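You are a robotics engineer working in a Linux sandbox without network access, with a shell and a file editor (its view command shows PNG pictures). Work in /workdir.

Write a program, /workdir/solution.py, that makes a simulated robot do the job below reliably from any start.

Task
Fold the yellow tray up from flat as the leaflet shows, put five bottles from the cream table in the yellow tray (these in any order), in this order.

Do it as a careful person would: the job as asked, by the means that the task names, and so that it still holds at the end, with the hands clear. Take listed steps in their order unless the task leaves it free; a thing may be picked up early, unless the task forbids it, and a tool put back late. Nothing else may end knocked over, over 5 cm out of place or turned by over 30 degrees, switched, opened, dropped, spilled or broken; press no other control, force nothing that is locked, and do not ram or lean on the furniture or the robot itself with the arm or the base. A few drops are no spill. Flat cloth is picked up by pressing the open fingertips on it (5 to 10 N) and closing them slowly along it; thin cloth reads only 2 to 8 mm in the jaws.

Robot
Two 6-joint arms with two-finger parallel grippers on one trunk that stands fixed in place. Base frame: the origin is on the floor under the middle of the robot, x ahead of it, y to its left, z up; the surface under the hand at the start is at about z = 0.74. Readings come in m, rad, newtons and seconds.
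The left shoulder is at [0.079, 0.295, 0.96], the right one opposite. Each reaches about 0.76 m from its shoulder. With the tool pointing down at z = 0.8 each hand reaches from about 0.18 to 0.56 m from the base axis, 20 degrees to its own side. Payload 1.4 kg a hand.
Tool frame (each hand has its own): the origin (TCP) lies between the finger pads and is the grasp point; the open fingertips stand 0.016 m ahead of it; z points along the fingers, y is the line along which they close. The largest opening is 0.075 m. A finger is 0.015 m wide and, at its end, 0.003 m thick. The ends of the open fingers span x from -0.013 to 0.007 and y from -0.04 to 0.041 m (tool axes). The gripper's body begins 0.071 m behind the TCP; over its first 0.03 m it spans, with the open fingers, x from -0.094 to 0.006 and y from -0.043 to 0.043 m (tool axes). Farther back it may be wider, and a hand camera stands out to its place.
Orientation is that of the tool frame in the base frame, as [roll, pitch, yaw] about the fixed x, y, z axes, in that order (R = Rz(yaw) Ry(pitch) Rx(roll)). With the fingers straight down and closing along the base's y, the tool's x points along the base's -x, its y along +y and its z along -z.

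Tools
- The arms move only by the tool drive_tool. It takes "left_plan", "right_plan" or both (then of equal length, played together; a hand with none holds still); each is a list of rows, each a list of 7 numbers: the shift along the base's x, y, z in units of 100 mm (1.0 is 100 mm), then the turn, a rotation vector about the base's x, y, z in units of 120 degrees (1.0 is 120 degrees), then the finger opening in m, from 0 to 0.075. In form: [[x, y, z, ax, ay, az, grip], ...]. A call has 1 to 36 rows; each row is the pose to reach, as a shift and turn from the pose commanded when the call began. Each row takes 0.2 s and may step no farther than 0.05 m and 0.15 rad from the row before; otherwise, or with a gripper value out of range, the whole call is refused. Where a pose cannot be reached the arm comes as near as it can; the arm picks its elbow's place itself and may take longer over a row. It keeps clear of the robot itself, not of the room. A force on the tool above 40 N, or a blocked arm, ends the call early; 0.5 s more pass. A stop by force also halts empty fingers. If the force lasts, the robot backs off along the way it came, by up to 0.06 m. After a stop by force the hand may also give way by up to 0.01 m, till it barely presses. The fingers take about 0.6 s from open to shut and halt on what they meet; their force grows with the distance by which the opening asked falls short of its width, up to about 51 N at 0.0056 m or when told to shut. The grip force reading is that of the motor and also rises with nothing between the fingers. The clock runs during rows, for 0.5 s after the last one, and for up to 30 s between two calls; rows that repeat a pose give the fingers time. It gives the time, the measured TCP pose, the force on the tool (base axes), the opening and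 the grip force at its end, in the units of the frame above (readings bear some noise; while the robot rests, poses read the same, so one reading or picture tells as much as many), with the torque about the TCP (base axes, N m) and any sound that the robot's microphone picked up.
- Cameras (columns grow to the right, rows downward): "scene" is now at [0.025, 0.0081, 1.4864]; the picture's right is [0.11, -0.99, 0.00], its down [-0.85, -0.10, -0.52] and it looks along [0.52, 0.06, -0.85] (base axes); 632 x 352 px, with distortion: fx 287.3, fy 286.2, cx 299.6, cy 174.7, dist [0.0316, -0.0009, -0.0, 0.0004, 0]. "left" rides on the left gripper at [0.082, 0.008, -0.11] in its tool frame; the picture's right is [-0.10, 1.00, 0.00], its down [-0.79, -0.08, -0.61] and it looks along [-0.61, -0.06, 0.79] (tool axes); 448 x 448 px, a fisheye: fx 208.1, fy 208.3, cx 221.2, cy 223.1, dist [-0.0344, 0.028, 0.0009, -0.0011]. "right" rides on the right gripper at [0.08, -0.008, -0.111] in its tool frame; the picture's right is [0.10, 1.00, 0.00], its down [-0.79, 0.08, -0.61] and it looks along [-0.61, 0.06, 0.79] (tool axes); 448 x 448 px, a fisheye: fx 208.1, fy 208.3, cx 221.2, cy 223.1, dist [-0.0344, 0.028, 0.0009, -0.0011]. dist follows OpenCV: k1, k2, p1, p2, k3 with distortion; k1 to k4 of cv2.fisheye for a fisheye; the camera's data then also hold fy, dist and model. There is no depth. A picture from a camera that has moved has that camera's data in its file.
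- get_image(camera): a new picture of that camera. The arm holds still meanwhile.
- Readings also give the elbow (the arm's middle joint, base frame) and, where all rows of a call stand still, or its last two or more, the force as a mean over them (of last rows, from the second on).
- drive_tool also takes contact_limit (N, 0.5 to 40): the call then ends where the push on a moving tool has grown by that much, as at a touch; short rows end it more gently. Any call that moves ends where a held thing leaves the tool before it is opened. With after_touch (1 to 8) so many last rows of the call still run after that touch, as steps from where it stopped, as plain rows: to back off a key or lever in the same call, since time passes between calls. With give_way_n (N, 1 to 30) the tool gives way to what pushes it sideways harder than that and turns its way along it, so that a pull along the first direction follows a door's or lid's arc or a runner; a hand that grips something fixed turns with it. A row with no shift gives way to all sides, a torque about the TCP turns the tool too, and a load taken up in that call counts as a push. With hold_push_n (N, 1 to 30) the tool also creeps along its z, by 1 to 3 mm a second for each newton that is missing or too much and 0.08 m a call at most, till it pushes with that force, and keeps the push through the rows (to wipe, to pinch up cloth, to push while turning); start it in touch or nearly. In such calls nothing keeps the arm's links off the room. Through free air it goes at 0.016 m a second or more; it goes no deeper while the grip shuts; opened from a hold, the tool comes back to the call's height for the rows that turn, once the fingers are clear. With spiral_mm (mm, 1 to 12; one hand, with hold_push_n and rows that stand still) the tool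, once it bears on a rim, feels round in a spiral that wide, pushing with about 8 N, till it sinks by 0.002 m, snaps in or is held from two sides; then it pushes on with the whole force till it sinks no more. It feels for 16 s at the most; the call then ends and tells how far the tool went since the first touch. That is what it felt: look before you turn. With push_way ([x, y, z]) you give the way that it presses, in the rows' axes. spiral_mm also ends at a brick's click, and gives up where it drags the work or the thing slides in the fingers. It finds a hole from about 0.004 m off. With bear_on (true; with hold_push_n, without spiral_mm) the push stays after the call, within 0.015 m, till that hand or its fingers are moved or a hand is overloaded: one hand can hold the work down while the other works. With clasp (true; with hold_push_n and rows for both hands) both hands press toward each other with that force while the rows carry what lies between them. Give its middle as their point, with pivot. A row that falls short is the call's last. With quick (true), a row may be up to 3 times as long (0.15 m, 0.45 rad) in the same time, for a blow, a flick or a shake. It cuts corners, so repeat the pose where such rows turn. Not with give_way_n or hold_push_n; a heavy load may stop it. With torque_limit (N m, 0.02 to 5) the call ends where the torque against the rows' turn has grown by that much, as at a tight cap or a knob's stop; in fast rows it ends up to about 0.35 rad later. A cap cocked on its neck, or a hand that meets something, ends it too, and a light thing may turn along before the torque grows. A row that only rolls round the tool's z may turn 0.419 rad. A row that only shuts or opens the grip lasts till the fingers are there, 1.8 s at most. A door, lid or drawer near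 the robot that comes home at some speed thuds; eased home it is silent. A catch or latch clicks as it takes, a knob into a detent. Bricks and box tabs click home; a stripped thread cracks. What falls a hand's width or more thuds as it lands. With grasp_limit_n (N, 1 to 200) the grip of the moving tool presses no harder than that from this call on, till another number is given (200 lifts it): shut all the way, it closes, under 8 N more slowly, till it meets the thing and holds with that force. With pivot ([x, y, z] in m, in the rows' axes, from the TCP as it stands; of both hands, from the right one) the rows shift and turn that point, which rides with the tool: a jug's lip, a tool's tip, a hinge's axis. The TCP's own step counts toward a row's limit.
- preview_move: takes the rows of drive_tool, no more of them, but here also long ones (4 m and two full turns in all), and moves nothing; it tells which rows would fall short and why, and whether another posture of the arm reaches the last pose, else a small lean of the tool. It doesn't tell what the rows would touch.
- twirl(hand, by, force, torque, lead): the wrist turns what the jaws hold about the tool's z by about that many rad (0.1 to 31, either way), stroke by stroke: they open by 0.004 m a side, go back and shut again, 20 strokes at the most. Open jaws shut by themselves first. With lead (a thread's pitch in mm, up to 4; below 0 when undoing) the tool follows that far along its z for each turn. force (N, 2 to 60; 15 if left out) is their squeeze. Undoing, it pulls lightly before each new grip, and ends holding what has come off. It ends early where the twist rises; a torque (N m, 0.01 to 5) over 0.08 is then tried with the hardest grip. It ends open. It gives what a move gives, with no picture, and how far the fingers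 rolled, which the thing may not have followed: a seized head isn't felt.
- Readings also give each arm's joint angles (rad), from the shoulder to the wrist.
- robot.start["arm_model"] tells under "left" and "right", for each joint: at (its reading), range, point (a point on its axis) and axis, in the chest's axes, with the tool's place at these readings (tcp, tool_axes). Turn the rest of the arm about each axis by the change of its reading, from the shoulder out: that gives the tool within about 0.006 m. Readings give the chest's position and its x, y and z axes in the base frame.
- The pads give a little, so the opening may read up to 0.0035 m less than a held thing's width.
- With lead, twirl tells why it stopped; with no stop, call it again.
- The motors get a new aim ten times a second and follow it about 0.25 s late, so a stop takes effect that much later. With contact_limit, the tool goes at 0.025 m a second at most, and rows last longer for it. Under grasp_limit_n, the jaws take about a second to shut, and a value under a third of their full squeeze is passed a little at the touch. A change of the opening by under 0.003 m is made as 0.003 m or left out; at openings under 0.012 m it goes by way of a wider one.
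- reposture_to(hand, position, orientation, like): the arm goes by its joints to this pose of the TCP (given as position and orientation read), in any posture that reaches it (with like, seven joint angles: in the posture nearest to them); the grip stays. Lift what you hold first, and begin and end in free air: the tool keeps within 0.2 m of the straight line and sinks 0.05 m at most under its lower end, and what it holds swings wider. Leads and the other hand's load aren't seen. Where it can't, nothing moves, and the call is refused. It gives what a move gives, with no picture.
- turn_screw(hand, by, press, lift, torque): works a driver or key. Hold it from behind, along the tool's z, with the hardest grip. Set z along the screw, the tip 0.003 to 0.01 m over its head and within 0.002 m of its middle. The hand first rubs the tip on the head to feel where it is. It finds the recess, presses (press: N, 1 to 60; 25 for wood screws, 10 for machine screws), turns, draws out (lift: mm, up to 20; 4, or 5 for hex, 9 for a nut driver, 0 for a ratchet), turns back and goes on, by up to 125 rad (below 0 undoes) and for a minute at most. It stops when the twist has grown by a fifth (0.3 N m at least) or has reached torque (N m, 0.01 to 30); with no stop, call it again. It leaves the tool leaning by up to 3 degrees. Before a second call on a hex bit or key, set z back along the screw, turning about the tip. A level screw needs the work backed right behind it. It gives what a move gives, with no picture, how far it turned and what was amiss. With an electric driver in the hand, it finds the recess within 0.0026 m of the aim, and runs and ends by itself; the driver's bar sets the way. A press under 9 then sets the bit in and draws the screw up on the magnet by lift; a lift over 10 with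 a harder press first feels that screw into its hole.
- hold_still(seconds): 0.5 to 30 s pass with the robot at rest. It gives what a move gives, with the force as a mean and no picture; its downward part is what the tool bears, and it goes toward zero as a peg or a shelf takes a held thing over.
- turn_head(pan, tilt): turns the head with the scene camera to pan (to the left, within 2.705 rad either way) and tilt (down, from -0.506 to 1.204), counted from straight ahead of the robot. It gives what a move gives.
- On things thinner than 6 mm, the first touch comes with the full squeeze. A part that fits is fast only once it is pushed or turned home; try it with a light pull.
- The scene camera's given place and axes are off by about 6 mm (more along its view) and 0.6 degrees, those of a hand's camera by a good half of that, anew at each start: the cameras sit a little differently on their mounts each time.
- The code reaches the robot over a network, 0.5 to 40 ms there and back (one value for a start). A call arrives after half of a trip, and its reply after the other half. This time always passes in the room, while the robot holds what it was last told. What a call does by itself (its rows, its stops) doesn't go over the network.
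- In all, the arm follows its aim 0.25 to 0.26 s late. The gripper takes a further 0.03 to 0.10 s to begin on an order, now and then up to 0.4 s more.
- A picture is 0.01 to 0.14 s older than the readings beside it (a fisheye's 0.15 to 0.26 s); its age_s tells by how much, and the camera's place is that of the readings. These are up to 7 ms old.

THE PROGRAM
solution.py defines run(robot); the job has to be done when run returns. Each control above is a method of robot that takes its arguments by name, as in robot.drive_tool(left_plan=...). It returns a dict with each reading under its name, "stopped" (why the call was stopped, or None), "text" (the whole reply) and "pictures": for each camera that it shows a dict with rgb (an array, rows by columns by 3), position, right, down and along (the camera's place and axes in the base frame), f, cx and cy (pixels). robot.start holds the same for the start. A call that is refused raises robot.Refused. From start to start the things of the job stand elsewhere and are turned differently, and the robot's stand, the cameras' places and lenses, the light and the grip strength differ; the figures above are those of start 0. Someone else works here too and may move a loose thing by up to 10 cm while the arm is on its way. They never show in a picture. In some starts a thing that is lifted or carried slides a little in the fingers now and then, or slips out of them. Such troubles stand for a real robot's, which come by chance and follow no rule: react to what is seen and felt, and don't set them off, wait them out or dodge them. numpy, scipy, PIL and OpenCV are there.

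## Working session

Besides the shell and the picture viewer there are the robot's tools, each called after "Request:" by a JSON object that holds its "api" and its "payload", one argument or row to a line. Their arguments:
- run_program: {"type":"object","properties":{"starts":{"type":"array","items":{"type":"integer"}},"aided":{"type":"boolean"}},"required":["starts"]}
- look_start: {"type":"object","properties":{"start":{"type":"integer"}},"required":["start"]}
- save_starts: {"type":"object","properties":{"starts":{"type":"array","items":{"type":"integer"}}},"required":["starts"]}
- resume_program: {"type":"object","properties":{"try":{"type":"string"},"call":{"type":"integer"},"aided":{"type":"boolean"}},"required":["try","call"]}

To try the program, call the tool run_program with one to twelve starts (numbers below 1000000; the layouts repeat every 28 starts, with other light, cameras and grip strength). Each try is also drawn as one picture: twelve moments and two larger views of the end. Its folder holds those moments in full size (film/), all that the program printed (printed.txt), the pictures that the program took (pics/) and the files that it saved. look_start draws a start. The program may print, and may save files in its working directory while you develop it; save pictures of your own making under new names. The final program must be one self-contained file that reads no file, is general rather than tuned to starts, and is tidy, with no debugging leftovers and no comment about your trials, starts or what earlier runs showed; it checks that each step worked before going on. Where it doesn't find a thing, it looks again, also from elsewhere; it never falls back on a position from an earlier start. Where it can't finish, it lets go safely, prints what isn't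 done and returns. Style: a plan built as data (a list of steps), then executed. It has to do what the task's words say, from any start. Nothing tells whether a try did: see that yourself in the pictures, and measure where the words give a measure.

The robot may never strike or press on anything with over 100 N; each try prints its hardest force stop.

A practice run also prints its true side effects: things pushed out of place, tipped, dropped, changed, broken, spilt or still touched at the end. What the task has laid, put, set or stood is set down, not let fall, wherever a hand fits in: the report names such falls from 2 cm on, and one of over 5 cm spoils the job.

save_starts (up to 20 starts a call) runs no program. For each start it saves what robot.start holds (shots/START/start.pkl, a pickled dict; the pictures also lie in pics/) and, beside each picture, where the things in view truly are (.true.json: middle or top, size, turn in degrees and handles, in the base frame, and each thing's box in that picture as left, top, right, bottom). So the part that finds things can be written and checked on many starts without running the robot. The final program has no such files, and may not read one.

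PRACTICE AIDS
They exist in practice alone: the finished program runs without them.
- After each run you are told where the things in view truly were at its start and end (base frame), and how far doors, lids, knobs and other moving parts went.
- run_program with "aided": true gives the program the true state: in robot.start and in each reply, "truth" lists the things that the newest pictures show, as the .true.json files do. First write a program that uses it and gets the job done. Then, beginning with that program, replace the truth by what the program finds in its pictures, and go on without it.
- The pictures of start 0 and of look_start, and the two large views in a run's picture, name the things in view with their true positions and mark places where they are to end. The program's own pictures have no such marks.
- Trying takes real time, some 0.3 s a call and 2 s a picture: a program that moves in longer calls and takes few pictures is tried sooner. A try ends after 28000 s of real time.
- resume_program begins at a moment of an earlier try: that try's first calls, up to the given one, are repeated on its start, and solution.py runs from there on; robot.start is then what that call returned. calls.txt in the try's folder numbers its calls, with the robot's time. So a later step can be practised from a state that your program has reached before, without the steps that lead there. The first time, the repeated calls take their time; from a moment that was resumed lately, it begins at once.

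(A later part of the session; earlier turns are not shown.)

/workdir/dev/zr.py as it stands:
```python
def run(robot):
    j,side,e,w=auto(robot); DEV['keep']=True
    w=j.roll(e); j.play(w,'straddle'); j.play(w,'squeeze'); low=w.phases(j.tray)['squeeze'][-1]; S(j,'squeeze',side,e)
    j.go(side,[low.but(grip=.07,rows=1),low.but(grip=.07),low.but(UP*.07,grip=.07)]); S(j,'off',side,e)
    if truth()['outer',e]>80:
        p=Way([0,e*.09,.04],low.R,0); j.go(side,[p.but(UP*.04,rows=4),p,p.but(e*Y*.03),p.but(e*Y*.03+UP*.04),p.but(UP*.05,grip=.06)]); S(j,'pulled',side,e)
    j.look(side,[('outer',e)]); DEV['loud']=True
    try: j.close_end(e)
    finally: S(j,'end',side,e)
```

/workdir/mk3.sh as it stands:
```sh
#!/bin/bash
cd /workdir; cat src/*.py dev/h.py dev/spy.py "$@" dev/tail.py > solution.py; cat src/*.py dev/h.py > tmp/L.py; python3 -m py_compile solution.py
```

```bash
cd /workdir && cat src/h_moves.py src/b_kin.py && cat dev/h.py dev/spy.py dev/tail.py
```

```text
# ---------------------------------------------------------------- the hands' moves, in the tray frame
# Each script takes the creases' present angles and some settings, and gives its waypoints by phase.

def posed(tilt, lean, roll=0):
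    """Tool axes: fingers down, tilted away from the robot, then leaning to the left."""
    return about(X, lean) @ aimed(0, tilt, roll)


def fingertip(R, toward, grip, corner=False):
    """The end of the pad of the finger that lies toward a direction, or that end's lower corner."""
    x = (.0073 if R[2, 0] < 0 else -.006) if corner else 0
    return A([x, math.copysign(grip / 2, R[:, 1] @ toward), TIP[2]])


def hinged(way, s, angle, **changes):
    """A waypoint given on a flat long wall, carried along as that wall is folded."""
    Q, hinge = about(-s * Y, angle), A([s * HALF_WIDTH, 0, CARD / 2])
    return way.but(p=hinge + Q @ (way.p - hinge), R=Q @ way.R, shape={**way.shape, ('wall', s): angle}, **changes)


def let_off(way, grip, back=.06, **changes):
    """Stop pressing, open, and draw back along the fingers."""
    way = way.but(force=NO_FORCE, rows=2)
    return [way, way.but(grip=grip, rows=3), way.but(-way.R[:, 2] * back, grip=grip, **changes)]


def springback(angle):
    """Where a crease comes to rest after it was bent to an angle."""
    return .59 * (angle - 10)


def pin(shape, v, u, tilt, lean):
    """Hold the blank down with the closed fingertips."""
    R = posed(tilt, lean)
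    spot = Way([v, u, CARD], R, 0, tool=fingertip(R, -UP, .0028, corner=True))
    return dict(near=[spot.but(UP * .05)], press=[spot.but(UP * .012), spot.but(rows=3), spot.but(force=-15 * UP, rows=3)])


def flick(shape, s, e, tilt, push=3):
    """Press a fingertip against the end of a flat ear and take it up by friction, so that it stays off the table."""
    out, R, ear = e * Y, posed(tilt, -8 * e), ('ear', s, e)
    root = A([s * .087, e * EAR_ROOT, 0])
    edge = Way(root + out * EAR, R, OPEN, -out * push, fingertip(R, out, OPEN, corner=True))
    arc = [edge.but(p=root + swing(out, angle) * EAR, force=-swing(out, angle) * push, shape={ear: angle})
           for angle in (.4, .8, 1.2, 1.6, 2.2, 3, 5, 9, 15, 22, 30, 38, 46)]
    beside, top = edge.but(out * .006, force=NO_FORCE), arc[-1].but(force=NO_FORCE, shape={ear: 20})
    return dict(near=[beside.but(UP * .05)], land=[beside],
                lift=[edge.but(force=edge.force - UP, rows=4), edge.but(rows=3), *arc,
                      top.but((UP + out) * .005, rows=2), top.but(UP * .01 + out * .035)])


def stroke(shape, s, e, tilt, top):
    """Scoop up a raised ear, pinch it, and swing its wall up by it."""
    ear, out, steep, grip = ('ear', s, e), e * Y, 68, .05
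    wall, first, root = shape['wall', s], min(shape[ear], steep), A([s * .092, e * EAR_ROOT, CARD / 2])
    height = hinged(Way(root + swing(out, first) * EAR, DOWN, 0), s, wall).p[2]
    begin = A([first, np.clip(height - .01, .004, .012), min(tilt, 10 + .33 * tilt)])

    def scoop(f):
        angle, depth, tilted = begin * (1 - f) + A([steep, .03, tilt]) * f
        R = posed(tilted - s * wall, e * (steep - 90))
        return Way(root + swing(out, angle) * EAR - swing(out, steep) * depth + swing(out, steep - 90) * CARD / 2,
                   R, grip, tool=fingertip(R, out, grip), shape={ear: angle})

    under, held = scoop(0), Way(root + swing(out, steep) * (EAR - .03), scoop(1).R, 0, shape={ear: steep})
    rest = hinged(held, s, max(springback(top), wall))
    return dict(near=[hinged(under.but(out * .014 + UP * .02), s, wall)],
                scoop=[hinged(way, s, wall) for way in [under.but(out * .008), *map(scoop, np.linspace(0, 1, 5))]],
                pinch=[hinged(held, s, wall, rows=5), hinged(held, s, wall, rows=3)],
                swing=[hinged(held, s, angle, force=-3 * UP) for angle in np.linspace(wall, top, 6)[1:]],
                leave=[hinged(held, s, (top + springback(top)) / 2), rest,
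                       *let_off(rest, .04, shape={**rest.shape, ear: springback(steep)})])


def clamp(shape, s, u, lean, roll, height=0., down=8):
    """Set one fingertip at the foot of a creased wall and close the other on it, which stands it upright."""
    R = posed(0, lean, roll)

    def inner(v, z, grip, force=0, **changes):
        return Way([s * v, u, CARD + z], R, grip, -UP * force, fingertip(R, -s * X, grip, corner=True), **changes)

    upright = {('wall', s): 90}
    return dict(near=[inner(.048, .075, OPEN)],
                straddle=[inner(.048, height + .008, OPEN), inner(.064, height + .003, .068, rows=2), inner(.064, height, .068, down, rows=3)],
                pinch=[inner(.066, height, 0, down, rows=14, shape=upright), inner(.066, height, 0, down, rows=3, shape=upright)])


def overfold(shape, s, e, lean, top, depth=.014):
    """Clamp a wall and its raised ear together and bend them far inward, so that the wall then stands by itself."""
    phases = clamp(shape, s, e * .112, lean, 90 * e, .01, 3)
    flat = {('ear', s, e): 0}
    held = Way([s * (HALF_WIDTH + depth), e * .112, CARD / 2], about(s * Y, 90) @ posed(0, lean, 90 * e), 0, -4 * UP, shape=flat)
    return dict(phases, swing=[hinged(held, s, angle) for angle in np.linspace(90, top, 6)],
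                leave=[*(hinged(held, s, angle) for angle in np.linspace(top, 86, 4)[1:]), *let_off(hinged(held, s, 86), .03)])


def fold_ear(shape, s, e, lean, roll):
    """Sweep an ear round with the back of one finger, then pinch it against its wall."""
    R, inward, ear, z, radius = posed(0, -e * lean, roll), -s * X, ('ear', s, e), .03, .044
    root = A([s * (HALF_WIDTH + .035 / math.tan(math.radians(shape['wall', s]))), e * EAR_ROOT, z])
    outline = A([(x, np.sign(R[:, 1] @ inward) * y, -back) for back in (0, .017)
                 for x in (.0073, -.006 - .93 * back) for y in (0, .0014 + .25 * back)]) @ R.T

    def behind(angle, gap=0, after=None):
        grip, ahead = np.interp(angle, [0, 60], [.03, OPEN]), swing(e * Y, angle + 90, inward)
        return Way(root + swing(e * Y, angle, inward) * radius - ahead * ((outline @ ahead).max() + CARD / 2 + gap),
                   R, grip, tool=fingertip(R, inward, grip), shape={ear: angle if after is None else after})

    first = min(shape[ear], 100)
    start = behind(first, .012)
    pinch = Way([s * (HALF_WIDTH - .0025), e * (EAR_ROOT - radius + .004), z], R, .012, rows=5, shape={ear: 170})
    return dict(near=[start.but(UP * .055)],
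                sweep=[start, *map(behind, np.linspace(first, 140, 12))], pinch=[pinch, pinch.but(rows=3)],
                leave=[behind(120).but(rows=4), behind(98).but(UP * .01), behind(98, after=91).but(UP * .06)])


def raise_flap(shape, e, tilt):
    """Slip a finger under an end flap while the other hand lifts the tray, and bend the flap up."""
    out, R, steep, outer = e * Y, posed(tilt, -30 * e), 60, ('outer', e)
    root = A([-.03, e * HALF_LENGTH, CARD / 2])

    def under(angle, depth, inward=0., lift=0.):
        return Way(root + swing(out, angle) * FLAP + swing(out, angle - 90) * CARD / 2 - swing(out, max(steep, angle)) * depth,
                   R, OPEN, swing(out, angle + 90) * lift - out * inward, fingertip(R, out, OPEN, corner=True), 2, {outer: angle})

    low = under(11.5, .014)
    return dict(near=[low.but(out * .025 + UP * .05, shape={})], wait=[low.but(out * .025, shape={})],
                slip=[low.but(rows=3), under(11.5, .014, 2.5).but(rows=4), under(15, .014, 2.5, 1), under(22, .014, 2.5, 1)],
                bend=[under(25, .015, 2, 2), under(35, .018, 1, 2), under(45, .02, .5, 2),
                      *(under(angle, .022, 0, 2) for angle in (55, 65, 75, 85, 90))],
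                leave=[under(75, .022, 0, 1.3), under(60, .022, 0, .6), under(45, .022),
                       under(42, .01).but(out * .015), under(50, -.02).but(out * .02, shape={outer: 42})])


def on_flap(e, angle):
    """Where a fingertip lies on a flap that is wrapped this far over the ears, and the end's shape by then."""
    top = min(.8 * angle, 98)
    return A([0, e * EAR_ROOT, .051]) + swing(UP, angle, -e * Y) * .035 + swing(e * Y, angle) * .0052, (90, top, angle - top)


def roll_end(shape, e, tilt):
    """Push a raised flap upright with the back of one finger and wrap it over the ears, the other finger outside."""
    out, (first, top, inner) = e * Y, (shape[name, e] for name in ('outer', 'top', 'inner'))

    def finger(p, lean, grip, bends):
        R = posed(tilt, -e * lean)
        return Way(p, R, grip, tool=fingertip(R, -out, grip), rows=2, shape=end_shape(e, *bends))

    def upright(angle):
        lean, heading = np.interp(angle, [45, 90], [30, 15]), angle + top + inner
        edge = A([0, e * HALF_LENGTH, CARD / 2]) + swing(out, angle) * OUTER + swing(out, angle + top) * TOP + swing(out, heading) * INNER
        return finger(edge + swing(out, heading - 90) * CARD - swing(out, max(104 - lean, heading)) * .016,
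                      lean, np.interp(angle, [45, 90], [.01, .055]), (angle, top, inner))

    def over(angle):
        p, bends = on_flap(e, angle)
        grip = min(.06, .1145 + np.interp(angle, [120, 135, 152], [.018, .012, 0]) - p @ out)
        return finger(p, np.interp(angle, [0, 90], [15, 0]), grip, bends)

    start = upright(first)
    return dict(near=[start.but(out * .02 + UP * .03)], behind=[start.but(out * .012)],
                push=[*map(upright, np.linspace(first, 90, 5)), *map(over, np.linspace(top + inner + 10, 152, 14))])


def roll_again(shape, e, tilt):
    """Stand a sprung end's outer wall up with one fingertip and press its inner wall down with the other."""
    out, (first, top, inner) = e * Y, (shape[name, e] for name in ('outer', 'top', 'inner'))

    def tips(outside, inside, bends):
        gap = outside - inside
        R = posed(tilt, e * math.degrees(math.atan2(gap[2], gap @ out)))
        return Way(outside, R, length(gap), tool=fingertip(R, out, length(gap)), rows=2, shape=end_shape(e, *bends))

    def upright(angle):
        p = A([0, e * (HALF_LENGTH + CARD / 2), 0]) + swing(out, angle) * OUTER - swing(out, max(angle, 65)) * .014
        p[2] = max(p[2], .006)
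        return tips(p, p + swing(-out, 25) * .07, (angle, top, inner))

    def over(angle):
        p, bends = on_flap(e, angle)
        return tips(A([0, e * .1145, min(.034, p[2])]), p, bends)

    behind = upright(first).but(out * .012)
    return dict(near=[behind.but(swing(out, 65) * .06)], behind=[behind],
                push=[*map(upright, np.linspace(first, 90, 6)), *map(over, np.linspace(85, 152, 9))])


def latch(shape, e, tilt, width=.009):
    """Squeeze a rolled end together low down, then ease the grip and drag its inner wall down, tabs into slots."""
    low = Way([0, e * .1095, .013], posed(tilt, 0), 0, rows=3, shape=end_shape(e, 90, 78, 101))
    wide, eased, dragging = low.but(-e * Y * .011, grip=.034), width + .0045, low.but(force=e * Y * 7 - UP * 13)
    return dict(near=[wide.but(UP * .064, grip=.06)], straddle=[wide, wide.but(rows=1)], squeeze=[low.but(rows=1), low.but(rows=5)],
                drag=[dragging, dragging.but(grip=eased, rows=1), dragging.but(grip=eased), low.but(grip=eased)],
                leave=let_off(low.but(grip=eased), .03))


def press_ridge(shape, e, tilt, roll):
    """Press a latched end's ridge level with the closed fingertips set across it."""
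    ridge = Way([0, e * .107, .052], posed(tilt, 0, roll), 0, rows=3)
    pressing = ridge.but(force=-22 * UP)
    return dict(near=[ridge.but(UP * .03)], above=[ridge.but(UP * .005)],
                press=[ridge, pressing.but(rows=5), pressing, ridge], leave=[ridge.but(UP * .04)])


def carry(shape, bottle, goal, azimuth, tilt, heading):
    """Take a bottle between the jaws, lift it, and stand it at the goal (its foot's place, and the lift needed to get there)."""
    tool, height, foot, rise, shut = A([-.004, 0, 0]), .046 if bottle.standing else .04, A(goal[:3]), goal[3], .03
    grasp = Way(bottle.foot + bottle.axis * height + UP * (0 if bottle.standing else .003), aimed(azimuth, tilt), .068, tool=tool)
    righted = np.eye(3) if bottle.standing else about(np.cross(bottle.axis, UP), 90)
    down = Way(foot + UP * height, about(UP, heading - azimuth) @ righted @ grasp.R, shut, tool=tool)
    up, over = grasp.but(p=[*grasp.p[:2], height + rise], grip=shut), down.but(UP * rise)
    between = [up.but(p=up.p + (over.p - up.p) * f, R=turn(rotvec(over.R @ up.R.T) * f) @ up.R) for f in (.25, .5, .75)]

    def release(way):
        return [way.but(rows=2), way.but(grip=.052, rows=3), way.but(UP * .035, grip=.052), way.but(UP * .08, grip=.052)]

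    return dict(near=[grasp.but(p=[*grasp.p[:2], .115])], down=[grasp.but(UP * .03), grasp],
                shut=[grasp.but(grip=shut, rows=7)], carry=[up, *between, over],
                lower=[down.but(UP * .012), down.but(rows=3), down.but(force=-2 * UP, rows=2)],
                leave=release(down), back=[up, grasp.but(UP * .012, grip=shut), *release(grasp.but(grip=shut))])


# ---------------------------------------------------------------- choosing among ways to do a move

ENOUGH = .008           # more room than this is no gain


def about_at(ideal, values, price):
    """Values for a setting, each with a cost in metres of room that it would be worth giving up to avoid it."""
    return {value: abs(value - ideal) * price for value in values}


class Choice:
    """A script for one hand with all combinations of its settings; those given as dicts list values and their costs."""

    def __init__(self, side, script, shape, avoid=(), **settings):
        self.side, self.script = side, script
        tables = [values.items() if isinstance(values, dict) else [(values, 0)] for values in settings.values()]
        combinations = list(itertools.product(*tables))
        self.settings = [dict(zip(settings, (value for value, _ in row))) for row in combinations]
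        self.costs = A([sum(cost for _, cost in row) for row in combinations])
        ways = [sum(script(shape, **setting).values(), []) for setting in self.settings]
        self.p, self.R, self.grip = (A([[getattr(way, name) for way in row] for row in ways]) for name in ('tcp', 'R', 'grip'))
        hand, groups = hand_spheres(self.p, self.R, self.grip), {}
        gaps = (hand[..., 2] - BULK[:HAND])[..., BACK[:HAND] > .02].min(-1)
        for i, k in np.ndindex(gaps.shape):
            groups.setdefault(tuple(ways[i][k].shape.items()), []).append((i, k))
        first = 0 if avoid else FINGERS
        counted = (np.arange(first, HAND) >= FINGERS)[:, None] | A([name in avoid for name in NAMES])
        for bends, members in groups.items():
            members = tuple(zip(*members))
            distances = Tray(np.zeros(3), 0, {**shape, **dict(bends)}).distances(hand[members][:, first:])
            gaps[members] = np.minimum(gaps[members], (distances - BULK[first:HAND, None])[:, counted].min(-1))
        self.own = gaps.min(1)


class Work:
    """A chosen way to do a move: its margin to everything fixed, its merit, and the spheres that the arm sweeps."""
< truncated lines 261-288 >
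...if s > 0 else range(-15, 56, 5), 1e-5))


def ways_to_clamp(shape, e):
    """The hand at end e holds the near wall."""
    return Choice(HAND_AT[e], clamp, shape, [('ear', -1, e)], s=-1, u=about_at(e * .068, e * A([.068, .052]), .05),
                  lean={-e * 10: .004, -e * 20: 0, -e * 30: .001, -e * 40: .002}, roll={-90 * e: 0, 90 * e: .002})


def ways_to_overfold(shape, e):
    """The near ear gives way if the hand brushes it."""
    return Choice(HAND_AT[e], overfold, {**shape, ('ear', -1, e): 0}, s=1, e=e,
                  lean=about_at(0, range(-30, 21, 10), 1e-4), top=about_at(146, (140, 143, 146), 7e-4))


def ways_to_fold_ear(shape, s, e):
    return Choice(HAND_AT[e], fold_ear, shape, s=s, e=e, lean=about_at(15, (5, 15, 25), 1e-4), roll={90 * s * e: 0, -90 * s * e: .001})


def ways_at_flap(script, shape, e):
    return Choice(HAND_AT[e], script, shape, e=e, tilt=about_at(10, (0, 10, 20, 30), 1e-4))


def ways_to_press(shape, e):
    return Choice(HAND_AT[e], press_ridge, shape, e=e, tilt=about_at(0, (0, 10, 20, 30), 5e-5),
                  roll={90: 0, -90: 0, 60: .002, -60: .002, 30: .006, -30: .006})


def ways_to_carry(side, tray, shoulder, bottle, goals, headings):
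    """A lying bottle is taken aslant, so that the hand is aslant the other way when the bottle stands."""
    own = bottle.seen_from(tray)
    bearing, axis = (math.degrees(math.atan2(v[1], v[0])) for v in (own.foot - tray.local(shoulder), own.axis))
    azimuths = about_at(bearing, bearing + np.arange(-90, 91, 18), 1e-5) if own.standing else {axis: 0, axis - math.copysign(180, axis): 0}
    tilts = about_at(10, (0, 15, 30, 42), 4e-5) if own.standing else dict.fromkeys((-42, -35, 38, 46), 0)
    return Choice(side, carry, tray.angles, HINGES, bottle=own, goal=goals, azimuth=azimuths, tilt=tilts, heading=about_at(0, headings, 1e-5))


def work_ahead(shape, stage):
    """The moves of a stage ('wall', or an end), each with the shape that the tray will have by then."""
    if stage == 'wall':
        shape = {**shape, ('wall', -1): 89}
        return [ways_to_overfold({**shape, ('wall', 1): 42}, 1), ways_to_flick(shape, 1, 1),
                *(ways_to_stroke({**shape, ('wall', 1): wall, ('ear', 1, 1): ear}, 1, 1) for wall, ear in ((0, 16), (24, 36)))]
    shape = {**shape, **UPRIGHT}
    eared = {**shape, ('ear', 1, stage): 90, ('ear', -1, stage): 90}
    choices = [ways_to_fold_ear(shape, s, stage) for s in (1, -1) if shape['ear', s, stage] <= TURNED_IN]
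    if shape['outer', stage] + shape['top', stage] <= LIFTED:
        choices.append(ways_at_flap(raise_flap, eared, stage))
    else:
        choices.append(ways_to_press({**eared, **end_shape(stage, 90, 90, 90)}, stage))
    return choices + [ways_at_flap(roll_end, {**eared, **end_shape(stage, 42, 0, 0)}, stage)]

# ---------------------------------------------------------------- the arms' kinematics and bulk

JOINTS = [0, 1, 3, 4, 5, 6]
# Spheres (x, y, z, radius) that cover a finger, y counted outward from its pad, and the rest of a hand.
FINGER = A([(x, y, z, r) for z, y, r, xs in (
    (14.5, .7, 1.5, (6, 0, -5)), (8, 1.5, 2.5, (5, -3, -11)), (0, 2.5, 3.5, (4, -7, -17)),
    (-14, 4.5, 6, (2, -13, -28)), (-32, 8, 9, (-1, -22, -42)), (-52, 14, 15, (-6, -30, -55, -80))) for x in xs]) / 1000
PALM = A([(x, y, -78, 20) for x in (-10, -45, -80) for y in (-28, 0, 28)]
         + [(-44, 0, z, 33) for z in (-110, -140, -170, -200)]
         + [(25, 0, -120, 14), (52, 0, -120, 14), (82, 0, -115, 26)]) / 1000
HAND = 2 * len(FINGER) + len(PALM)
RADII = np.r_[FINGER[:, 3], FINGER[:, 3], PALM[:, 3], .048, [.042] * 6]


def hand_spheres(p, R, grip):
    half = np.broadcast_to(A(grip, float) / 2, p.shape[:-1])[..., None, None]
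    finger = FINGER[:, :3] + half * Y
    local = np.concatenate([finger, finger * [1, -1, 1], PALM[:, :3] + 0 * half], -2)
    return p[..., None, :] + local @ np.swapaxes(R, -1, -2)


class Chain:
    """Forward and inverse kinematics of one arm; all methods take stacks of poses too."""

    def __init__(self, model, origin, axes):
        self.at = A(model['at'])[JOINTS]
        self.range = A(model['range'])[JOINTS]
        self.points = origin + A(model['point'])[JOINTS] @ axes
        self.axes = unit(A(model['axis'])[JOINTS] @ axes)
        self.tcp = origin + A(model['tcp']) @ axes
        self.R = square((A(model['tool_axes']) @ axes).T)
        self.skew = A([np.cross(np.eye(3), axis) for axis in self.axes])
        P = self.points
        wrist = P[5] + self.axes[5] * ((P[4] - P[5]) @ self.axes[5])
        self.wrist = self.R.T @ (wrist - self.tcp)
        self.links = [np.linalg.norm(a - b) for a, b in ((P[1], P[2]), (P[2], P[3]), (P[3], wrist))]
        self.shoulder = np.hypot(*(P[1] - P[0])[:2]), P[1][2]
        self.zero = self.angles(self.tcp, self.R)[0]
        slopes = wrap(self.angles(*self.fk(self.at + .01 * np.eye(6))[:2])[0] - self.zero) / .01
        self.to_joints = np.linalg.inv(np.round(slopes))

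    def fk(self, q):
        """Tool place and axes, and each joint's point and axis."""
        q = A(q, float) - self.at
        R, t, points, axes = np.eye(3), np.zeros(3), [], []
        for i, K in enumerate(self.skew):
            points.append(R @ self.points[i] + t)
            axes.append(R @ self.axes[i])
            a = q[..., i, None, None]
            R = R @ (np.eye(3) + np.sin(a) * K + (1 - np.cos(a)) * (K @ K))
            t = points[-1] - R @ self.points[i]
        return (R @ self.tcp + t, R @ self.R,
                np.stack(np.broadcast_arrays(*points), -2), np.stack(np.broadcast_arrays(*axes), -2))

    def angles(self, p, R):
        """The posture as plain geometric angles, and how much reach is left."""
        upper, fore, drop = self.links
        w = p + R @ self.wrist - self.points[0]
        heading = np.arctan2(w[..., 1], w[..., 0])
        out = np.stack([np.cos(heading), np.sin(heading), 0 * heading], -1)
        side, z = np.cross(UP, out), R[..., :, 2]
        pitch = np.arctan2(dot(z, out), -z[..., 2])
        r = dot(w, out) - drop * np.sin(pitch) - self.shoulder[0]
        h = w[..., 2] + self.points[0][2] + drop * np.cos(pitch) - self.shoulder[1]
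        d = np.hypot(r, h)
        a = np.arccos(np.clip((upper ** 2 + d ** 2 - fore ** 2) / (2 * upper * d), -1, 1))
        b = np.arccos(np.clip((fore ** 2 + d ** 2 - upper ** 2) / (2 * fore * d), -1, 1))
        ahead = unit(np.cross(z, side))
        roll = np.arctan2(dot(R[..., :, 1], ahead), -dot(R[..., :, 0], ahead))
        rise = np.arctan2(h, r)
        return np.stack([heading, rise + a, rise - b, pitch, np.arcsin(np.clip(dot(z, side), -1, 1)), roll], -1), upper + fore - d

    def ik(self, p, R):
        """Joint angles, and the room left to the nearest limit (rad; below 0 is out of reach)."""
        angles, slack = self.angles(p, R)
        q = self.at + wrap(angles - self.zero) @ self.to_joints
        q[..., 5] = wrap(q[..., 5])
        room = np.minimum(q - self.range[:, 0], self.range[:, 1] - q).min(-1)
        return q, np.minimum(room, 10 * slack)

    def spheres(self, q, grip):
        """Centres of the spheres (see RADII) that cover hand and forearm."""
        p, R, P, _ = self.fk(q)
        fore = P[..., 3:4, :] + (P[..., 2:3, :] - P[..., 3:4, :]) * np.linspace(0, 1, 6)[:, None]
        return np.concatenate([hand_spheres(p, R, grip), P[..., 4:5, :], fore], -2)


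def apart(a, b):
    """Least gap between two arms' spheres."""
    squares = dot(a, a)[..., :, None] + dot(b, b)[..., None, :] - 2 * a @ np.swapaxes(b, -1, -2)
    return ((np.sqrt(abs(squares)) - RADII).min(-1) - RADII).min(-1)


# ===== dev harness
import os, pickle, io, contextlib, traceback, time
np.set_printoptions(precision=4, suppress=True, linewidth=200)
def mm(x): return np.round(A(x)*1000,1)
class _P(pickle.Pickler):
    def reducer_override(s,o):
        if type(o).__name__=='function' and o.__module__==__name__: return (dict,([('__fn__',o.__name__)],))
        if not isinstance(o,type) and globals().get(type(o).__name__) is type(o) and type(o).__module__==__name__: return (dict,([('__cls__',type(o).__name__),*o.__dict__.items()],))
        return NotImplemented
def loadobj(f):
    memo={}
    def fix(o):
        if isinstance(o,dict):
            if id(o) in memo: return memo[id(o)]
            if '__fn__' in o: return globals()[o['__fn__']]
            d={k:fix(v) for k,v in o.items()}
            if '__cls__' in d: C=globals()[d.pop('__cls__')]; x=C.__new__(C); x.__dict__.update(d); d=x
            memo[id(o)]=d; return d
        if isinstance(o,list): return [fix(v) for v in o]
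        if isinstance(o,tuple): return tuple(fix(v) for v in o)
        return o
    raw=pickle.load(open(f,'rb')); return fix(raw)
def dumpobj(o,f):
    with open(f,'wb') as h: _P(h).dump(o)
TN={('wall',1):'front wall',('wall',-1):'back wall'}
for _e,_s in((1,'right'),(-1,'left')): TN.update({('ear',1,_e):_s+' front ear',('ear',-1,_e):_s+' back ear',('outer',_e):_s+' outer wall',('top',_e):_s+' wall top',('inner',_e):_s+' inner wall'})
DEV=dict(calls=0,truth={},bottles=[],pics=0,quiet=False)
class Spy:
    def __init__(s,r): s.r=r; s.start=r.start; s.take(r.start)
    def take(s,r):
        for t in r.get('truth',[]):
            if t['name']!='bottle': DEV['truth'][t['name'].replace('yellow tray','').strip()]=t
        if 'truth' in r: DEV['bottles']=[t for t in r['truth'] if t['name']=='bottle']
    def __getattr__(s,n):
        f=getattr(s.r,n)
        if not callable(f) or n=='Refused': return f
        def g(**k):
            r=f(**k); DEV['calls']+=1; s.take(r); DEV['time']=r.get('time',DEV.get('time'))
            extra=[l for l in r['text'].split('\n') if not l.startswith(('left_','right_','chest','head','time','left joints','right joints','stops so far'))]
            if extra and n!='get_image': print('   note:',DEV['calls'],[e[:260] for e in extra])
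            return r
        return g
def truth():
    m=-1 if '' in DEV['truth'] and DEV['truth']['']['yaw']%360>180 else 1
    return {k:DEV['truth'].get(TN[(k[0],*(m*x for x in k[1:]))],{}).get('now',0.) for k in TN}
def truetray():
    t=DEV['truth']['']; return Tray([*t['centre'][:2],.74],t['yaw']%180-90)
def tang(full=False):
    t=truth(); old=DEV.setdefault('shown',{}); ks=[k for k,v in t.items() if (abs(v)>.7 if full else abs(v-old.get(k,0))>1.5)]; old.update({k:t[k] for k in ks})
    return ' '.join(k[0][0]+''.join('+' if v>0 else '-' for v in k[1:])+'=%.0f'%t[k] for k in ks)
def save(name,job):
    r=job.rig.robot; job.rig.robot=None; dumpobj((job,dict(DEV)),f'ck_{name}.pkl'); job.rig.robot=r; print('CHECKPOINT',name,'call',DEV['calls'])
def load(robot,run,name):
    job,d=loadobj(f'/workdir/runs/{run}/ck_{name}.pkl'); DEV.update(d); job.rig.robot=robot; return job
def slim(cam):
    c=Camera.__new__(Camera); c.__dict__={k:v for k,v in cam.__dict__.items() if k not in('light','yellow','card','hues','hidden')}; return c
def fat(c):
    arms=c.arms; c.read_colours(); c.arms=arms; c.hidden|=arms; return c
def keep(job,cams,name):
    dumpobj(dict(cams=[slim(c) for c in cams],tray=job.tray,room=job.room,truth=truth(),all=DEV['truth'],bottles=DEV['bottles'],arms=job.rig.arms,hinges=DEV.get('hinges')),f'x_{name}.pkl')

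# ---- dev tracing
def est(j,keys=None): return ' '.join(k[0][0]+''.join('+' if v>0 else '-' for v in k[1:])+'=%.0f'%v for k,v in j.tray.angles.items() if (k in keys if keys else abs(v)>.7))
def wrapm(cls,name,after):
    f=getattr(cls,name)
    def g(s,*a,**k):
        r=f(s,*a,**k); after(s,r,*a,**k); return r
    g.__name__=name; setattr(cls,name,g)
def sw(w): return '%s %s %s m%d'%(w.side,w.script.__name__,{k:(int(v) if abs(v)>=1 else round(float(v),3)) if np.isscalar(v) else np.round(v,3).tolist() for k,v in w.setting.items() if k not in('s','e','bottle')},w.margin*1000)
_track=track
def track(*a,**k):
    r=_track(*a,**k); DEV['agree']=r.tolist(); return r
_fit=Hands.fit
def fit(j,cams,hinges=()):
    hinges=list(hinges); c0=j.tray.centre; y0=j.tray.yaw; DEV['pics']+=1
    DEV['hinges']=hinges
    if DEV.get('keep') or hinges: keep(j,cams,'%03d'%DEV['calls'])
    r=_fit(j,cams,hinges)
    if not r and not(DEV.get('keep') or hinges): keep(j,cams,'%03d'%DEV['calls'])
    ag=A(DEV['agree']).sum(0)
    if hinges or not r or DEV.get('loud') or ag[1]<.7*ag[0]: print('  fit',DEV['calls'],'OK' if r else 'FAIL',DEV['agree'],'moved',mm(j.tray.centre-c0)[:2],'%.1f'%(j.tray.yaw-y0),est(j,hinges) if hinges else '','|',(' '.join('%.0f'%truth()[k] for k in hinges) if hinges else tang()) if DEV['truth'] else '')
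    return r
Hands.fit=fit
_app=Job.approach
def approach(j,w): print(' >',DEV['calls'],sw(w)); _app(j,w)
Job.approach=approach
_mb=Job.move_bottle
def move_bottle(j,w,b):
    print(' >',DEV['calls'],sw(w),b.foot[:2].round(3),'' if b.standing else 'LYING'); _mb(j,w,b)
Job.move_bottle=move_bottle
def _go(j,r,side,ways,*a,**k):
    if DEV.get('loud'):
        w=ways[-1]; arm=j.arms[side]; print('   go',DEV['calls'],'lag',mm(j.where(side,w.tool)-w.p),'f',np.round(arm.felt(w.tool)@j.tray.T,1),'w',arm.width,tang())
wrapm(Hands,'go',_go)
wrapm(Hands,'land',lambda j,r,side,way:print('  landed',mm(j.where(side,way.tool)-way.p)))
wrapm(Hands,'placing',lambda j,r,*a:print('  place (%.2f %.2f %.0f) -> (%.2f %.2f %.0f) margin %.0f'%(*r[0][0].centre[:2],r[0][0].yaw,*r[0][-1].centre[:2],r[0][-1].yaw,r[1].margin*1000 if r[1] else -99)))
wrapm(Room,'find_bottles',lambda s,r,*a:print('  bottles',[b.foot[:2].round(2).tolist()+([] if b.standing else ['L']) for b in s.bottles]))
_real_run=run
wrapm(Job,'count_bottles',lambda j,r,*a:print('  loaded',[mm(b.foot[:2]).round().tolist() for b in j.loaded]) if j.loaded else 0)
def steps(j,first=0,last=99,tries=None):
    mish=[0]*len(PLAN); again=False; DEV.setdefault('ck',0)
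    while max(mish)<(tries or DEV.get('tries',TRIES)):
        i=0
        try:
            if again and j.surveyed: j.recover()
            for i,(name,f,args) in enumerate(PLAN):
                if first<=i<=last:
                    c=DEV['calls']; buf=io.StringIO()
                    DEV['head']='## %d %s t=%s'%(i,name,DEV.get('time')); getattr(j,f.__name__)(*args)
                    if DEV['calls']>c: save(str(i)+('_%d'%DEV['calls'] if os.path.exists(f'ck_{i}.pkl') else ''),j)
            print('ALL DONE t',DEV.get('time'),'mishaps',sum(mish)); return
        except (Trouble,j.rig.robot.Refused) as t:
            print('!! TROUBLE',i,'call',DEV['calls'],t,'|',est(j),'|',tang(1) if DEV['truth'] else ''); mish[i]+=1; again=True; first=0
    print('GAVE UP')
_print=print
def print(*a,**k):
    h=DEV.pop('head',None)
    if h: _print(h)
    _print(*a,**k)
_run=run
def run(robot):
    f=io.StringIO(); t0=time.process_time()
    with contextlib.redirect_stdout(f):
        try: _run(Spy(robot))
        except Exception: print(traceback.format_exc()[-1100:])
        print('cpu %.0f s'%(time.process_time()-t0))
    open('out.txt','w').write(f.getvalue())
```

```bash
cd /workdir && ./ctx.sh 084_start21 318 332 260; ./ctx.sh 084_start16 350 360 260; cat ctx.sh sum.sh res.sh
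```

```text
   go 318 lag [ 7.3 -6.6  9.2] f [ 0.7 -3.3 -4.1] w 0.0554 
   go 319 lag [ 7.3 -6.2 11.1] f [ 0.2 -2.7 -4.3] w 0.0554 
   go 320 lag [ 8.  -4.  13.3] f [ 0.1 -2.6 -5.9] w 0.0525 e++=95 e-+=88
   go 321 lag [ 7.7 -2.4 13.9] f [ 0.2 -2.8 -8.1] w 0.0496 
   go 322 lag [ 7.2  1.3 13.6] f [ 0.3 -3.5 -9.8] w 0.047 e++=85 o+=38
   go 323 lag [ 7.4  3.2 14.2] f [  0.6  -4.4 -11.9] w 0.0445 e++=84 o+=36
   go 324 lag [ 7.2  5.  14.6] f [  1.   -5.5 -14.6] w 0.0419 
   go 325 lag [ 7.8  7.3 15.8] f [  1.5  -6.8 -17.3] w 0.0371 t+=72 i+=54
!! TROUBLE 10 call 325 the left hand met too much resistance | w+=81 e++=84 e+-=88 w-=90 e-+=92 e--=92 o+=90 t+=98 i+=44 o-=42 | w+=82 w-=92 e++=84 e-+=88 o+=35 t+=72 i+=54 e+-=86 e--=88 o-=36 t-=1 i-=1
   note: 327 ['right hand out of reach, approached as far as the arm can: row 2 (row 2: the arm would meet the other arm; short by 0.016 m and 0.017 rad)']
!! TROUBLE 0 call 327 the right arm was stopped: out of reach | w+=81 e++=84 e+-=88 w-=90 e-+=92 e--=92 o+=90 t+=98 i+=44 o-=42 | w+=82 w-=92 e++=82 e-+=88 o+=41 t+=56 i+=61 e+-=86 e--=88 o-=36 t-=1 i-=1
   note: 328 ['right hand out of reach, approached as far as the arm can: row 1 (row 1: the arm would meet the other arm; short by 0.007 m and 0.017 rad)']
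!! TROUBLE 0 call 328 the right arm was stopped: out of reach | w+=81 e++=84 e+-=88 w-=90 e-+=92 e--=92 o+=90 t+=98 i+=44 o-=42 | w+=82 w-=57 e++=82 e-+=90 o+=41 t+=49 i+=57 e+-=86 e--=87 o-=36 t-=1 i-=1
   note: 329 ['right hand out of reach, approached as far as the arm can: row 1 (row 1: the arm would meet the other arm; short by 0.01 m and 0.017 rad)']
!! TROUBLE 0 call 329 the right arm was stopped: out of reach | w+=81 e++=84 e+-=88 w-=90 e-+=92 e--=92 o+=90 t+=98 i+=44 o-=42 | w+=82 w-=57 e++=82 e-+=90 o+=41 t+=49 i+=57 e+-=86 e--=87 o-=36 t-=1 i-=1
   note: 330 ['right hand out of reach, approached as far as the arm can: row 1 (row 1: the arm would meet the other arm; short by 0.009 m and 0.017 rad)']
!! TROUBLE 0 call 330 the right arm was stopped: out of reach | w+=81 e++=84 e+-=88 w-=90 e-+=92 e--=92 o+=90 t+=98 i+=44 o-=42 | w+=82 w-=57 e++=82 e-+=90 o+=41 t+=49 i+=57 e+-=86 e--=87 o-=36 t-=1 i-=1
GAVE UP
cpu 165 s
   go 350 lag [ 2.9  5.4 -3.5] f [ 1.2 -6.3 -5. ] w 0.0556 e++=94 e-+=91 o+=38
   go 351 lag [ 3.6  3.9 -0.5] f [ 0.5 -7.  -3. ] w 0.0559 
   go 352 lag [4.3 2.9 3.2] f [ 0.  -7.7 -2.2] w 0.0559 
   go 353 lag [4.4 2.1 5.1] f [-0.2 -8.3 -2.1] w 0.0559 
   note: 354 ['left hand out of reach, approached as far as the arm can: row 2 (row 2: the arm would meet the other arm; short by 0.003 m and 0.017 rad)']
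!! TROUBLE 10 call 354 the left arm was stopped: out of reach | w+=80 e++=92 e+-=88 w-=90 e-+=92 e--=92 o+=90 t+=96 i+=24 o-=39 | w+=81 w-=90 e++=96 e-+=93 o+=38 t+=69 i+=56 e+-=86 e--=86 o-=35 t-=1 i-=1
   note: 357 ['right hand out of reach, approached as far as the arm can: row 2 (row 2: the arm would meet the other arm; short by 0.024 m and 0.052 rad)']
!! TROUBLE 0 call 357 the right arm was stopped: out of reach | w+=80 e++=92 e+-=88 w-=90 e-+=92 e--=92 o+=90 t+=96 i+=24 o-=39 | w+=81 w-=90 e++=88 e-+=88 o+=41 t+=57 i+=62 e+-=86 e--=86 o-=35 t-=1 i-=1
#!/bin/bash
# ctx.sh RUNPREFIX FROMCALL TOCALL
f=$(ls -d /workdir/runs/$1* | head -1)/out.txt; awk -v a=$2 -v b=$3 '{ if (match($0,/^ *(go|fit|>|note:) [0-9]+/)) { split($0,w," "); c=w[2]+0 } if (c>=a && c<=b) print }' $f | cut -c1-${4:-170}
#!/bin/bash
# sum.sh N : short summary of last N runs
for d in $(ls -d /workdir/runs/* | sort -V | tail -${1:-1}); do echo "== $(basename $d)"; grep -E "TROUBLE|ALL DONE|GAVE|Error|note:|cpu|FAIL|loaded" $d/out.txt | grep -v "click, click" | cut -c1-${2:-210}; done
#!/bin/bash
# res.sh RUN CK [LAST] : build a resume program
cd /workdir; cat > dev/zr.py <<F
def run(robot):
    j=load(robot,'$1','$2'); DEV['loud']=${LOUD:-True}; DEV["tries"]=${TRIES:-2}; steps(j,$2+1,${3:-99})
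F
./mk3.sh dev/zr.py; grep "CHECKPOINT $2 " runs/$1/out.txt
```

```bash
cd /workdir && ./ctx.sh 084_start21 290 319 200; echo; ./ctx.sh 084_start16 325 350 200; echo; ./ctx.sh 084_start16 356 420 200 | head -70
```

```text
   go 290 lag [ 3.8 -0.7 11.1] f [ 1.3 -5.9 -4.2] w 0.0531 
   go 291 lag [ 3.9 -0.4 11.8] f [ 1.5 -6.3 -5.9] w 0.0506 
   go 292 lag [ 3.8 -0.2 13.1] f [ 1.9 -6.7 -8. ] w 0.0506 
   go 293 lag [ 4.2  0.9 14.5] f [  2.4  -7.2 -10.7] w 0.0483 t+=71 i+=51
   go 294 lag [ 3.8  3.3 14.5] f [  3.1  -8.  -13.7] w 0.0435 t+=77 i+=45
!! TROUBLE 10 call 294 the left hand met too much resistance | w+=81 e++=84 e+-=88 w-=90 e-+=92 e--=92 o+=90 t+=98 i+=38 o-=42 | w+=82 w-=92 e++=100 e-+=89 o+=47 t+=77 i+=45 e+-=86 e--=88 o-=37 t-=1 i
  fit 301 OK [[157, 130], [122, 112], [144, 118]] moved [ 11.7 -10.3] 0.1 o+=37 t+=54 i+=62 | 54 46 49
  bottles [[0.41, 0.34], [0.56, -0.29], [0.46, -0.26], [0.65, 0.33], [0.66, 0.2]]
## 10 roll the left end in and latch it t=776.4
  place (0.49 0.03 -18) -> (0.49 0.03 -18) margin 8
 > 301 right clamp {'u': -0.068, 'lean': 10, 'roll': 90} m8
  fit 303 OK [[147, 98]] moved [-0.9  4.9] -0.7  | w-=58 e++=86 t+=49 i+=54
   go 304 lag [-1.4 -0.2  0.2] f [ 0.2  0.  -8.2] w 0.0678 
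   go 305 lag [-12.1  -2.   -0.9] f [ 1.4 -0.2 -7.2] w 0.0022 w-=91
 > 306 left roll_end {'tilt': 10} m7
  fit 308 OK [[79, 63]] moved [-10.8   1.5] 0.7  | 
   go 309 lag [-4.9  2.7 -3.5] f [ 0.3 -0.4 -0.1] w 0.0099 e++=83 o+=40 t+=63 i+=56
   go 310 lag [-3.3  3.9  1.4] f [ 0.5 -1.  -1.2] w 0.0099 e++=91 o+=51 t+=60 i+=58
   go 311 lag [-2.2  3.4  3.1] f [ 1.1 -1.9 -2.4] w 0.016 e++=97 o+=57
   go 312 lag [-1.3  3.1  7.7] f [ 2.1 -3.1 -5.1] w 0.0288 
   go 313 lag [-0.6  8.8  7.6] f [ 2.9 -4.8 -6.2] w 0.0422 e++=84 o+=43 t+=67 i+=55
   go 314 lag [ 1.  10.2  9. ] f [ 3.8 -6.8 -8.1] w 0.0547 e++=81 o+=34 t+=72 i+=52
   go 315 lag [ 6.1 -7.9  0.9] f [ 2.6 -5.6 -5.1] w 0.0582 e++=97 o+=42 t+=68 i+=57
   go 316 lag [ 6.9 -7.7  5.1] f [ 2.  -4.7 -4.6] w 0.0582 
   go 317 lag [ 8.5 -7.3  8.7] f [ 1.3 -4.  -4.8] w 0.0554 e-+=91
   go 318 lag [ 7.3 -6.6  9.2] f [ 0.7 -3.3 -4.1] w 0.0554 
   go 319 lag [ 7.3 -6.2 11.1] f [ 0.2 -2.7 -4.3] w 0.0554 

   go 325 lag [ 0.8 -1.5 -1.7] f [-0.4  0.4  1.1] w 0.0107 
   go 326 lag [-1.5 -2.9 -1.8] f [-0.2  0.5  1.5] w 0.0 
   go 327 lag [-22.4 -17.4 -35.6] f [-1.6  2.7 -3.9] w 0.0 
   go 328 lag [-1.3 -4.9 -2.6] f [-0.3  0.9  2. ] w 0.0302 
  fit 330 OK [[78, 71], [55, 47]] moved [-0.3  2.7] -0.5 o+=90 t+=72 i+=107 | 90 70 108
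!! TROUBLE 10 call 330 the tabs did not click home | w+=80 e++=92 e+-=88 w-=90 e-+=92 e--=92 o+=90 t+=72 i+=107 o-=39 | w+=84 w-=90 e++=90 e-+=90 o+=90 t+=70 i+=108 e+-=86 e--=86 o-=36 t-=1 i-=1
  fit 336 OK [[141, 126], [125, 112], [74, 65]] moved [13.  -5.5] 0.1 o+=42 | 48
  bottles [[0.4, 0.5], [0.44, -0.16], [0.33, 0.5], [0.6, 0.5], [0.33, -0.14]]
## 10 roll the left end in and latch it t=909.7
  place (0.48 0.17 -6) -> (0.48 0.17 -6) margin 7
 > 336 right clamp {'u': -0.052, 'lean': 20, 'roll': 90} m7
  fit 338 OK [[132, 98]] moved [1.2 2.3] 1.1  | w+=81 w-=56 e++=88 e-+=92 o+=48 t+=47 i+=56
   go 339 lag [6.3 1.  3.4] f [-0.9 -0.1 -7.3] w 0.0681 
   go 340 lag [-6.6  0.2  1.2] f [ 0.5 -0.3 -7. ] w 0.0026 w-=90 e-+=88
 > 341 left roll_end {'tilt': 10} m8
  fit 343 OK [[76, 67]] moved [-8.9 -4.4] -0.2  | 
   go 344 lag [ 2.9 -0.8  1.7] f [-0.5  0.3  0.2] w 0.0101 o+=46 t+=54 i+=61
   go 345 lag [0.8 1.1 1.2] f [ 0.1 -0.6 -1.2] w 0.0101 e++=96 o+=54 t+=56
   go 346 lag [1.3 3.4 3. ] f [ 0.2 -1.4 -2.4] w 0.019 
   go 347 lag [1.1 3.1 6.8] f [ 0.8 -2.6 -4.7] w 0.0307 t+=59 i+=60
   go 348 lag [1.8 6.9 7.2] f [ 1.3 -4.1 -6.2] w 0.0429 e++=88 o+=44 t+=64
   go 349 lag [2.5 7.8 9.1] f [ 1.9 -5.6 -7.3] w 0.0554 e++=83 o+=35 t+=70 i+=56
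   go 350 lag [ 2.9  5.4 -3.5] f [ 1.2 -6.3 -5. ] w 0.0556 e++=94 e-+=91 o+=38

   note: 357 ['right hand out of reach, approached as far as the arm can: row 2 (row 2: the arm would meet the other arm; short by 0.024 m and 0.052 rad)']
!! TROUBLE 0 call 357 the right arm was stopped: out of reach | w+=80 e++=92 e+-=88 w-=90 e-+=92 e--=92 o+=90 t+=96 i+=24 o-=39 | w+=81 w-=90 e++=88 e-+=88 o+=41 t+=57 i+=62 e+-=86 e--=86 o-=35 t-=1 i
  fit 364 OK [[151, 131], [125, 113], [86, 71]] moved [  3.6 -15.3] -0.2 o+=36 t+=54 i+=62 | 41 49 57
  bottles [[0.44, -0.16], [0.33, 0.5], [0.4, 0.5], [0.6, 0.5], [0.33, -0.14]]
## 10 roll the left end in and latch it t=965.1
  place (0.48 0.15 -5) -> (0.48 0.15 -5) margin 7
 > 364 right clamp {'u': -0.052, 'lean': 20, 'roll': 90} m7
  fit 366 OK [[131, 101]] moved [2.7 1. ] 1.2  | w-=55 e-+=91 t+=49 i+=57
   go 367 lag [ 5.6 -0.2  3. ] f [-0.3  0.5 -9.3] w 0.0684 
   go 368 lag [-7.3 -0.9  0.7] f [  0.9   0.7 -10.1] w 0.0034 w-=88 e-+=88
 > 369 left roll_end {'tilt': 10} m8
  fit 371 OK [[78, 68]] moved [-7.3 -2.1] -0.5  | 
   go 372 lag [-0.2 -0.  -1.3] f [-0.1  0.  -0.1] w 0.0096 
   go 373 lag [-0.6  1.3 -1.1] f [ 0.1 -0.5 -0.8] w 0.0099 e++=94 o+=51 t+=57 i+=61
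   go 374 lag [-1.1  3.1  0.8] f [ 0.4 -1.3 -1.6] w 0.0159 e++=101 o+=57 i+=59
   go 375 lag [-0.   3.6  5.5] f [ 1.  -2.5 -3.6] w 0.0286 t+=59
   go 376 lag [0.6 7.6 6.7] f [ 1.7 -4.1 -4.9] w 0.0416 e++=91 o+=47 t+=63 i+=56
   go 377 lag [1.2 9.6 7.7] f [ 2.5 -6.2 -6.7] w 0.0549 e++=83 o+=37 t+=67
   go 378 lag [ 1.3  0.8 -0.4] f [ 2.2 -6.2 -6. ] w 0.0582 e++=104 e-+=100 o+=47
   go 379 lag [2.2 0.2 3. ] f [ 2.1 -6.3 -6.4] w 0.0582 
   go 380 lag [3.4 0.4 5.4] f [ 2.1 -6.4 -7.1] w 0.0556 t+=69 i+=53
   go 381 lag [ 2.8 -0.   6. ] f [ 2.2 -6.5 -8. ] w 0.0559 e++=102 e-+=98 i+=52
   go 382 lag [3.3 1.3 7.7] f [ 2.4 -6.9 -9.6] w 0.0533 t+=71
   go 383 lag [3.2 2.7 8.5] f [  2.8  -7.5 -11.7] w 0.0507 e++=100 e-+=96 t+=74 i+=48
   go 384 lag [3.6 4.8 7.3] f [  3.   -8.4 -12.8] w 0.0507 e++=88 e-+=88 o+=42 t+=77 i+=46
   go 385 lag [3.6 7.6 7.2] f [  3.2  -9.5 -13.9] w 0.0473 e++=86 o+=40 t+=80 i+=43
!! TROUBLE 10 call 385 the left hand met too much resistance | w+=80 e++=92 e+-=88 w-=90 e-+=92 e--=92 o+=90 t+=98 i+=35 o-=39 | w+=81 w-=88 e++=86 e-+=88 o+=40 t+=80 i+=43 e+-=86 e--=86 o-=35 t-=1 i-
  fit 392 OK [[153, 134], [124, 114], [87, 70]] moved [11.7 -0.9] -0.2 o+=36 t+=54 i+=62 | 41 49 57
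  bottles [[0.4, 0.5], [0.44, -0.16], [0.32, 0.5], [0.6, 0.5], [0.33, -0.14]]
## 10 roll the left end in and latch it t=1019.2
  place (0.48 0.15 -5) -> (0.48 0.15 -5) margin 7
 > 392 right clamp {'u': -0.052, 'lean': 20, 'roll': 90} m7
  fit 394 OK [[129, 98]] moved [1.5 1.8] 1.0  | w-=55 e++=84 e-+=91 t+=49 i+=57
   go 395 lag [ 4.3 -0.1  2.4] f [-0.3  0.4 -8.8] w 0.0676 
   go 396 lag [-7.9 -0.1  0.8] f [ 0.7 -0.2 -7.2] w 0.0026 w-=90 e-+=88 o+=42
 > 397 left roll_end {'tilt': 10} m8
  fit 399 OK [[78, 72]] moved [-8.1 -1.9] -0.4  | 
   go 400 lag [-0.4  0.4 -0.5] f [ 0.1 -0.5 -1.5] w 0.0096 
   go 401 lag [-0.1  1.4 -0.4] f [ 0.2 -0.8 -1.7] w 0.0096 e++=88 o+=49 t+=56 i+=61
   go 402 lag [-0.   4.3  0.6] f [ 0.4 -2.2 -3.8] w 0.0143 e++=95 o+=55
   go 403 lag [0.6 4.5 5. ] f [ 1.2 -4.2 -7.9] w 0.0276 o+=52 t+=61 i+=56
   go 404 lag [0.9 8.9 3.9] f [ 1.8 -6.  -9.4] w 0.0416 e++=85 o+=41 t+=69
   go 405 lag [ 1.6 10.5  3.4] f [  2.4  -8.  -10.6] w 0.0556 e++=82 o+=29 t+=74 i+=53
   note: 406 ['left hand out of reach, approached as far as the arm can: row 3 (row 3: the arm would meet the other arm; short by 0.003 m and 0.017 rad)']
!! TROUBLE 10 call 406 the left arm was stopped: out of reach | w+=80 e++=92 e+-=88 w-=90 e-+=92 e--=92 o+=90 t+=54 i+=62 o-=39 | w+=81 w-=90 e++=100 e-+=99 o+=33 t+=74 i+=54 e+-=86 e--=86 o-=35 t-=1 
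GAVE UP
cpu 151 s
```

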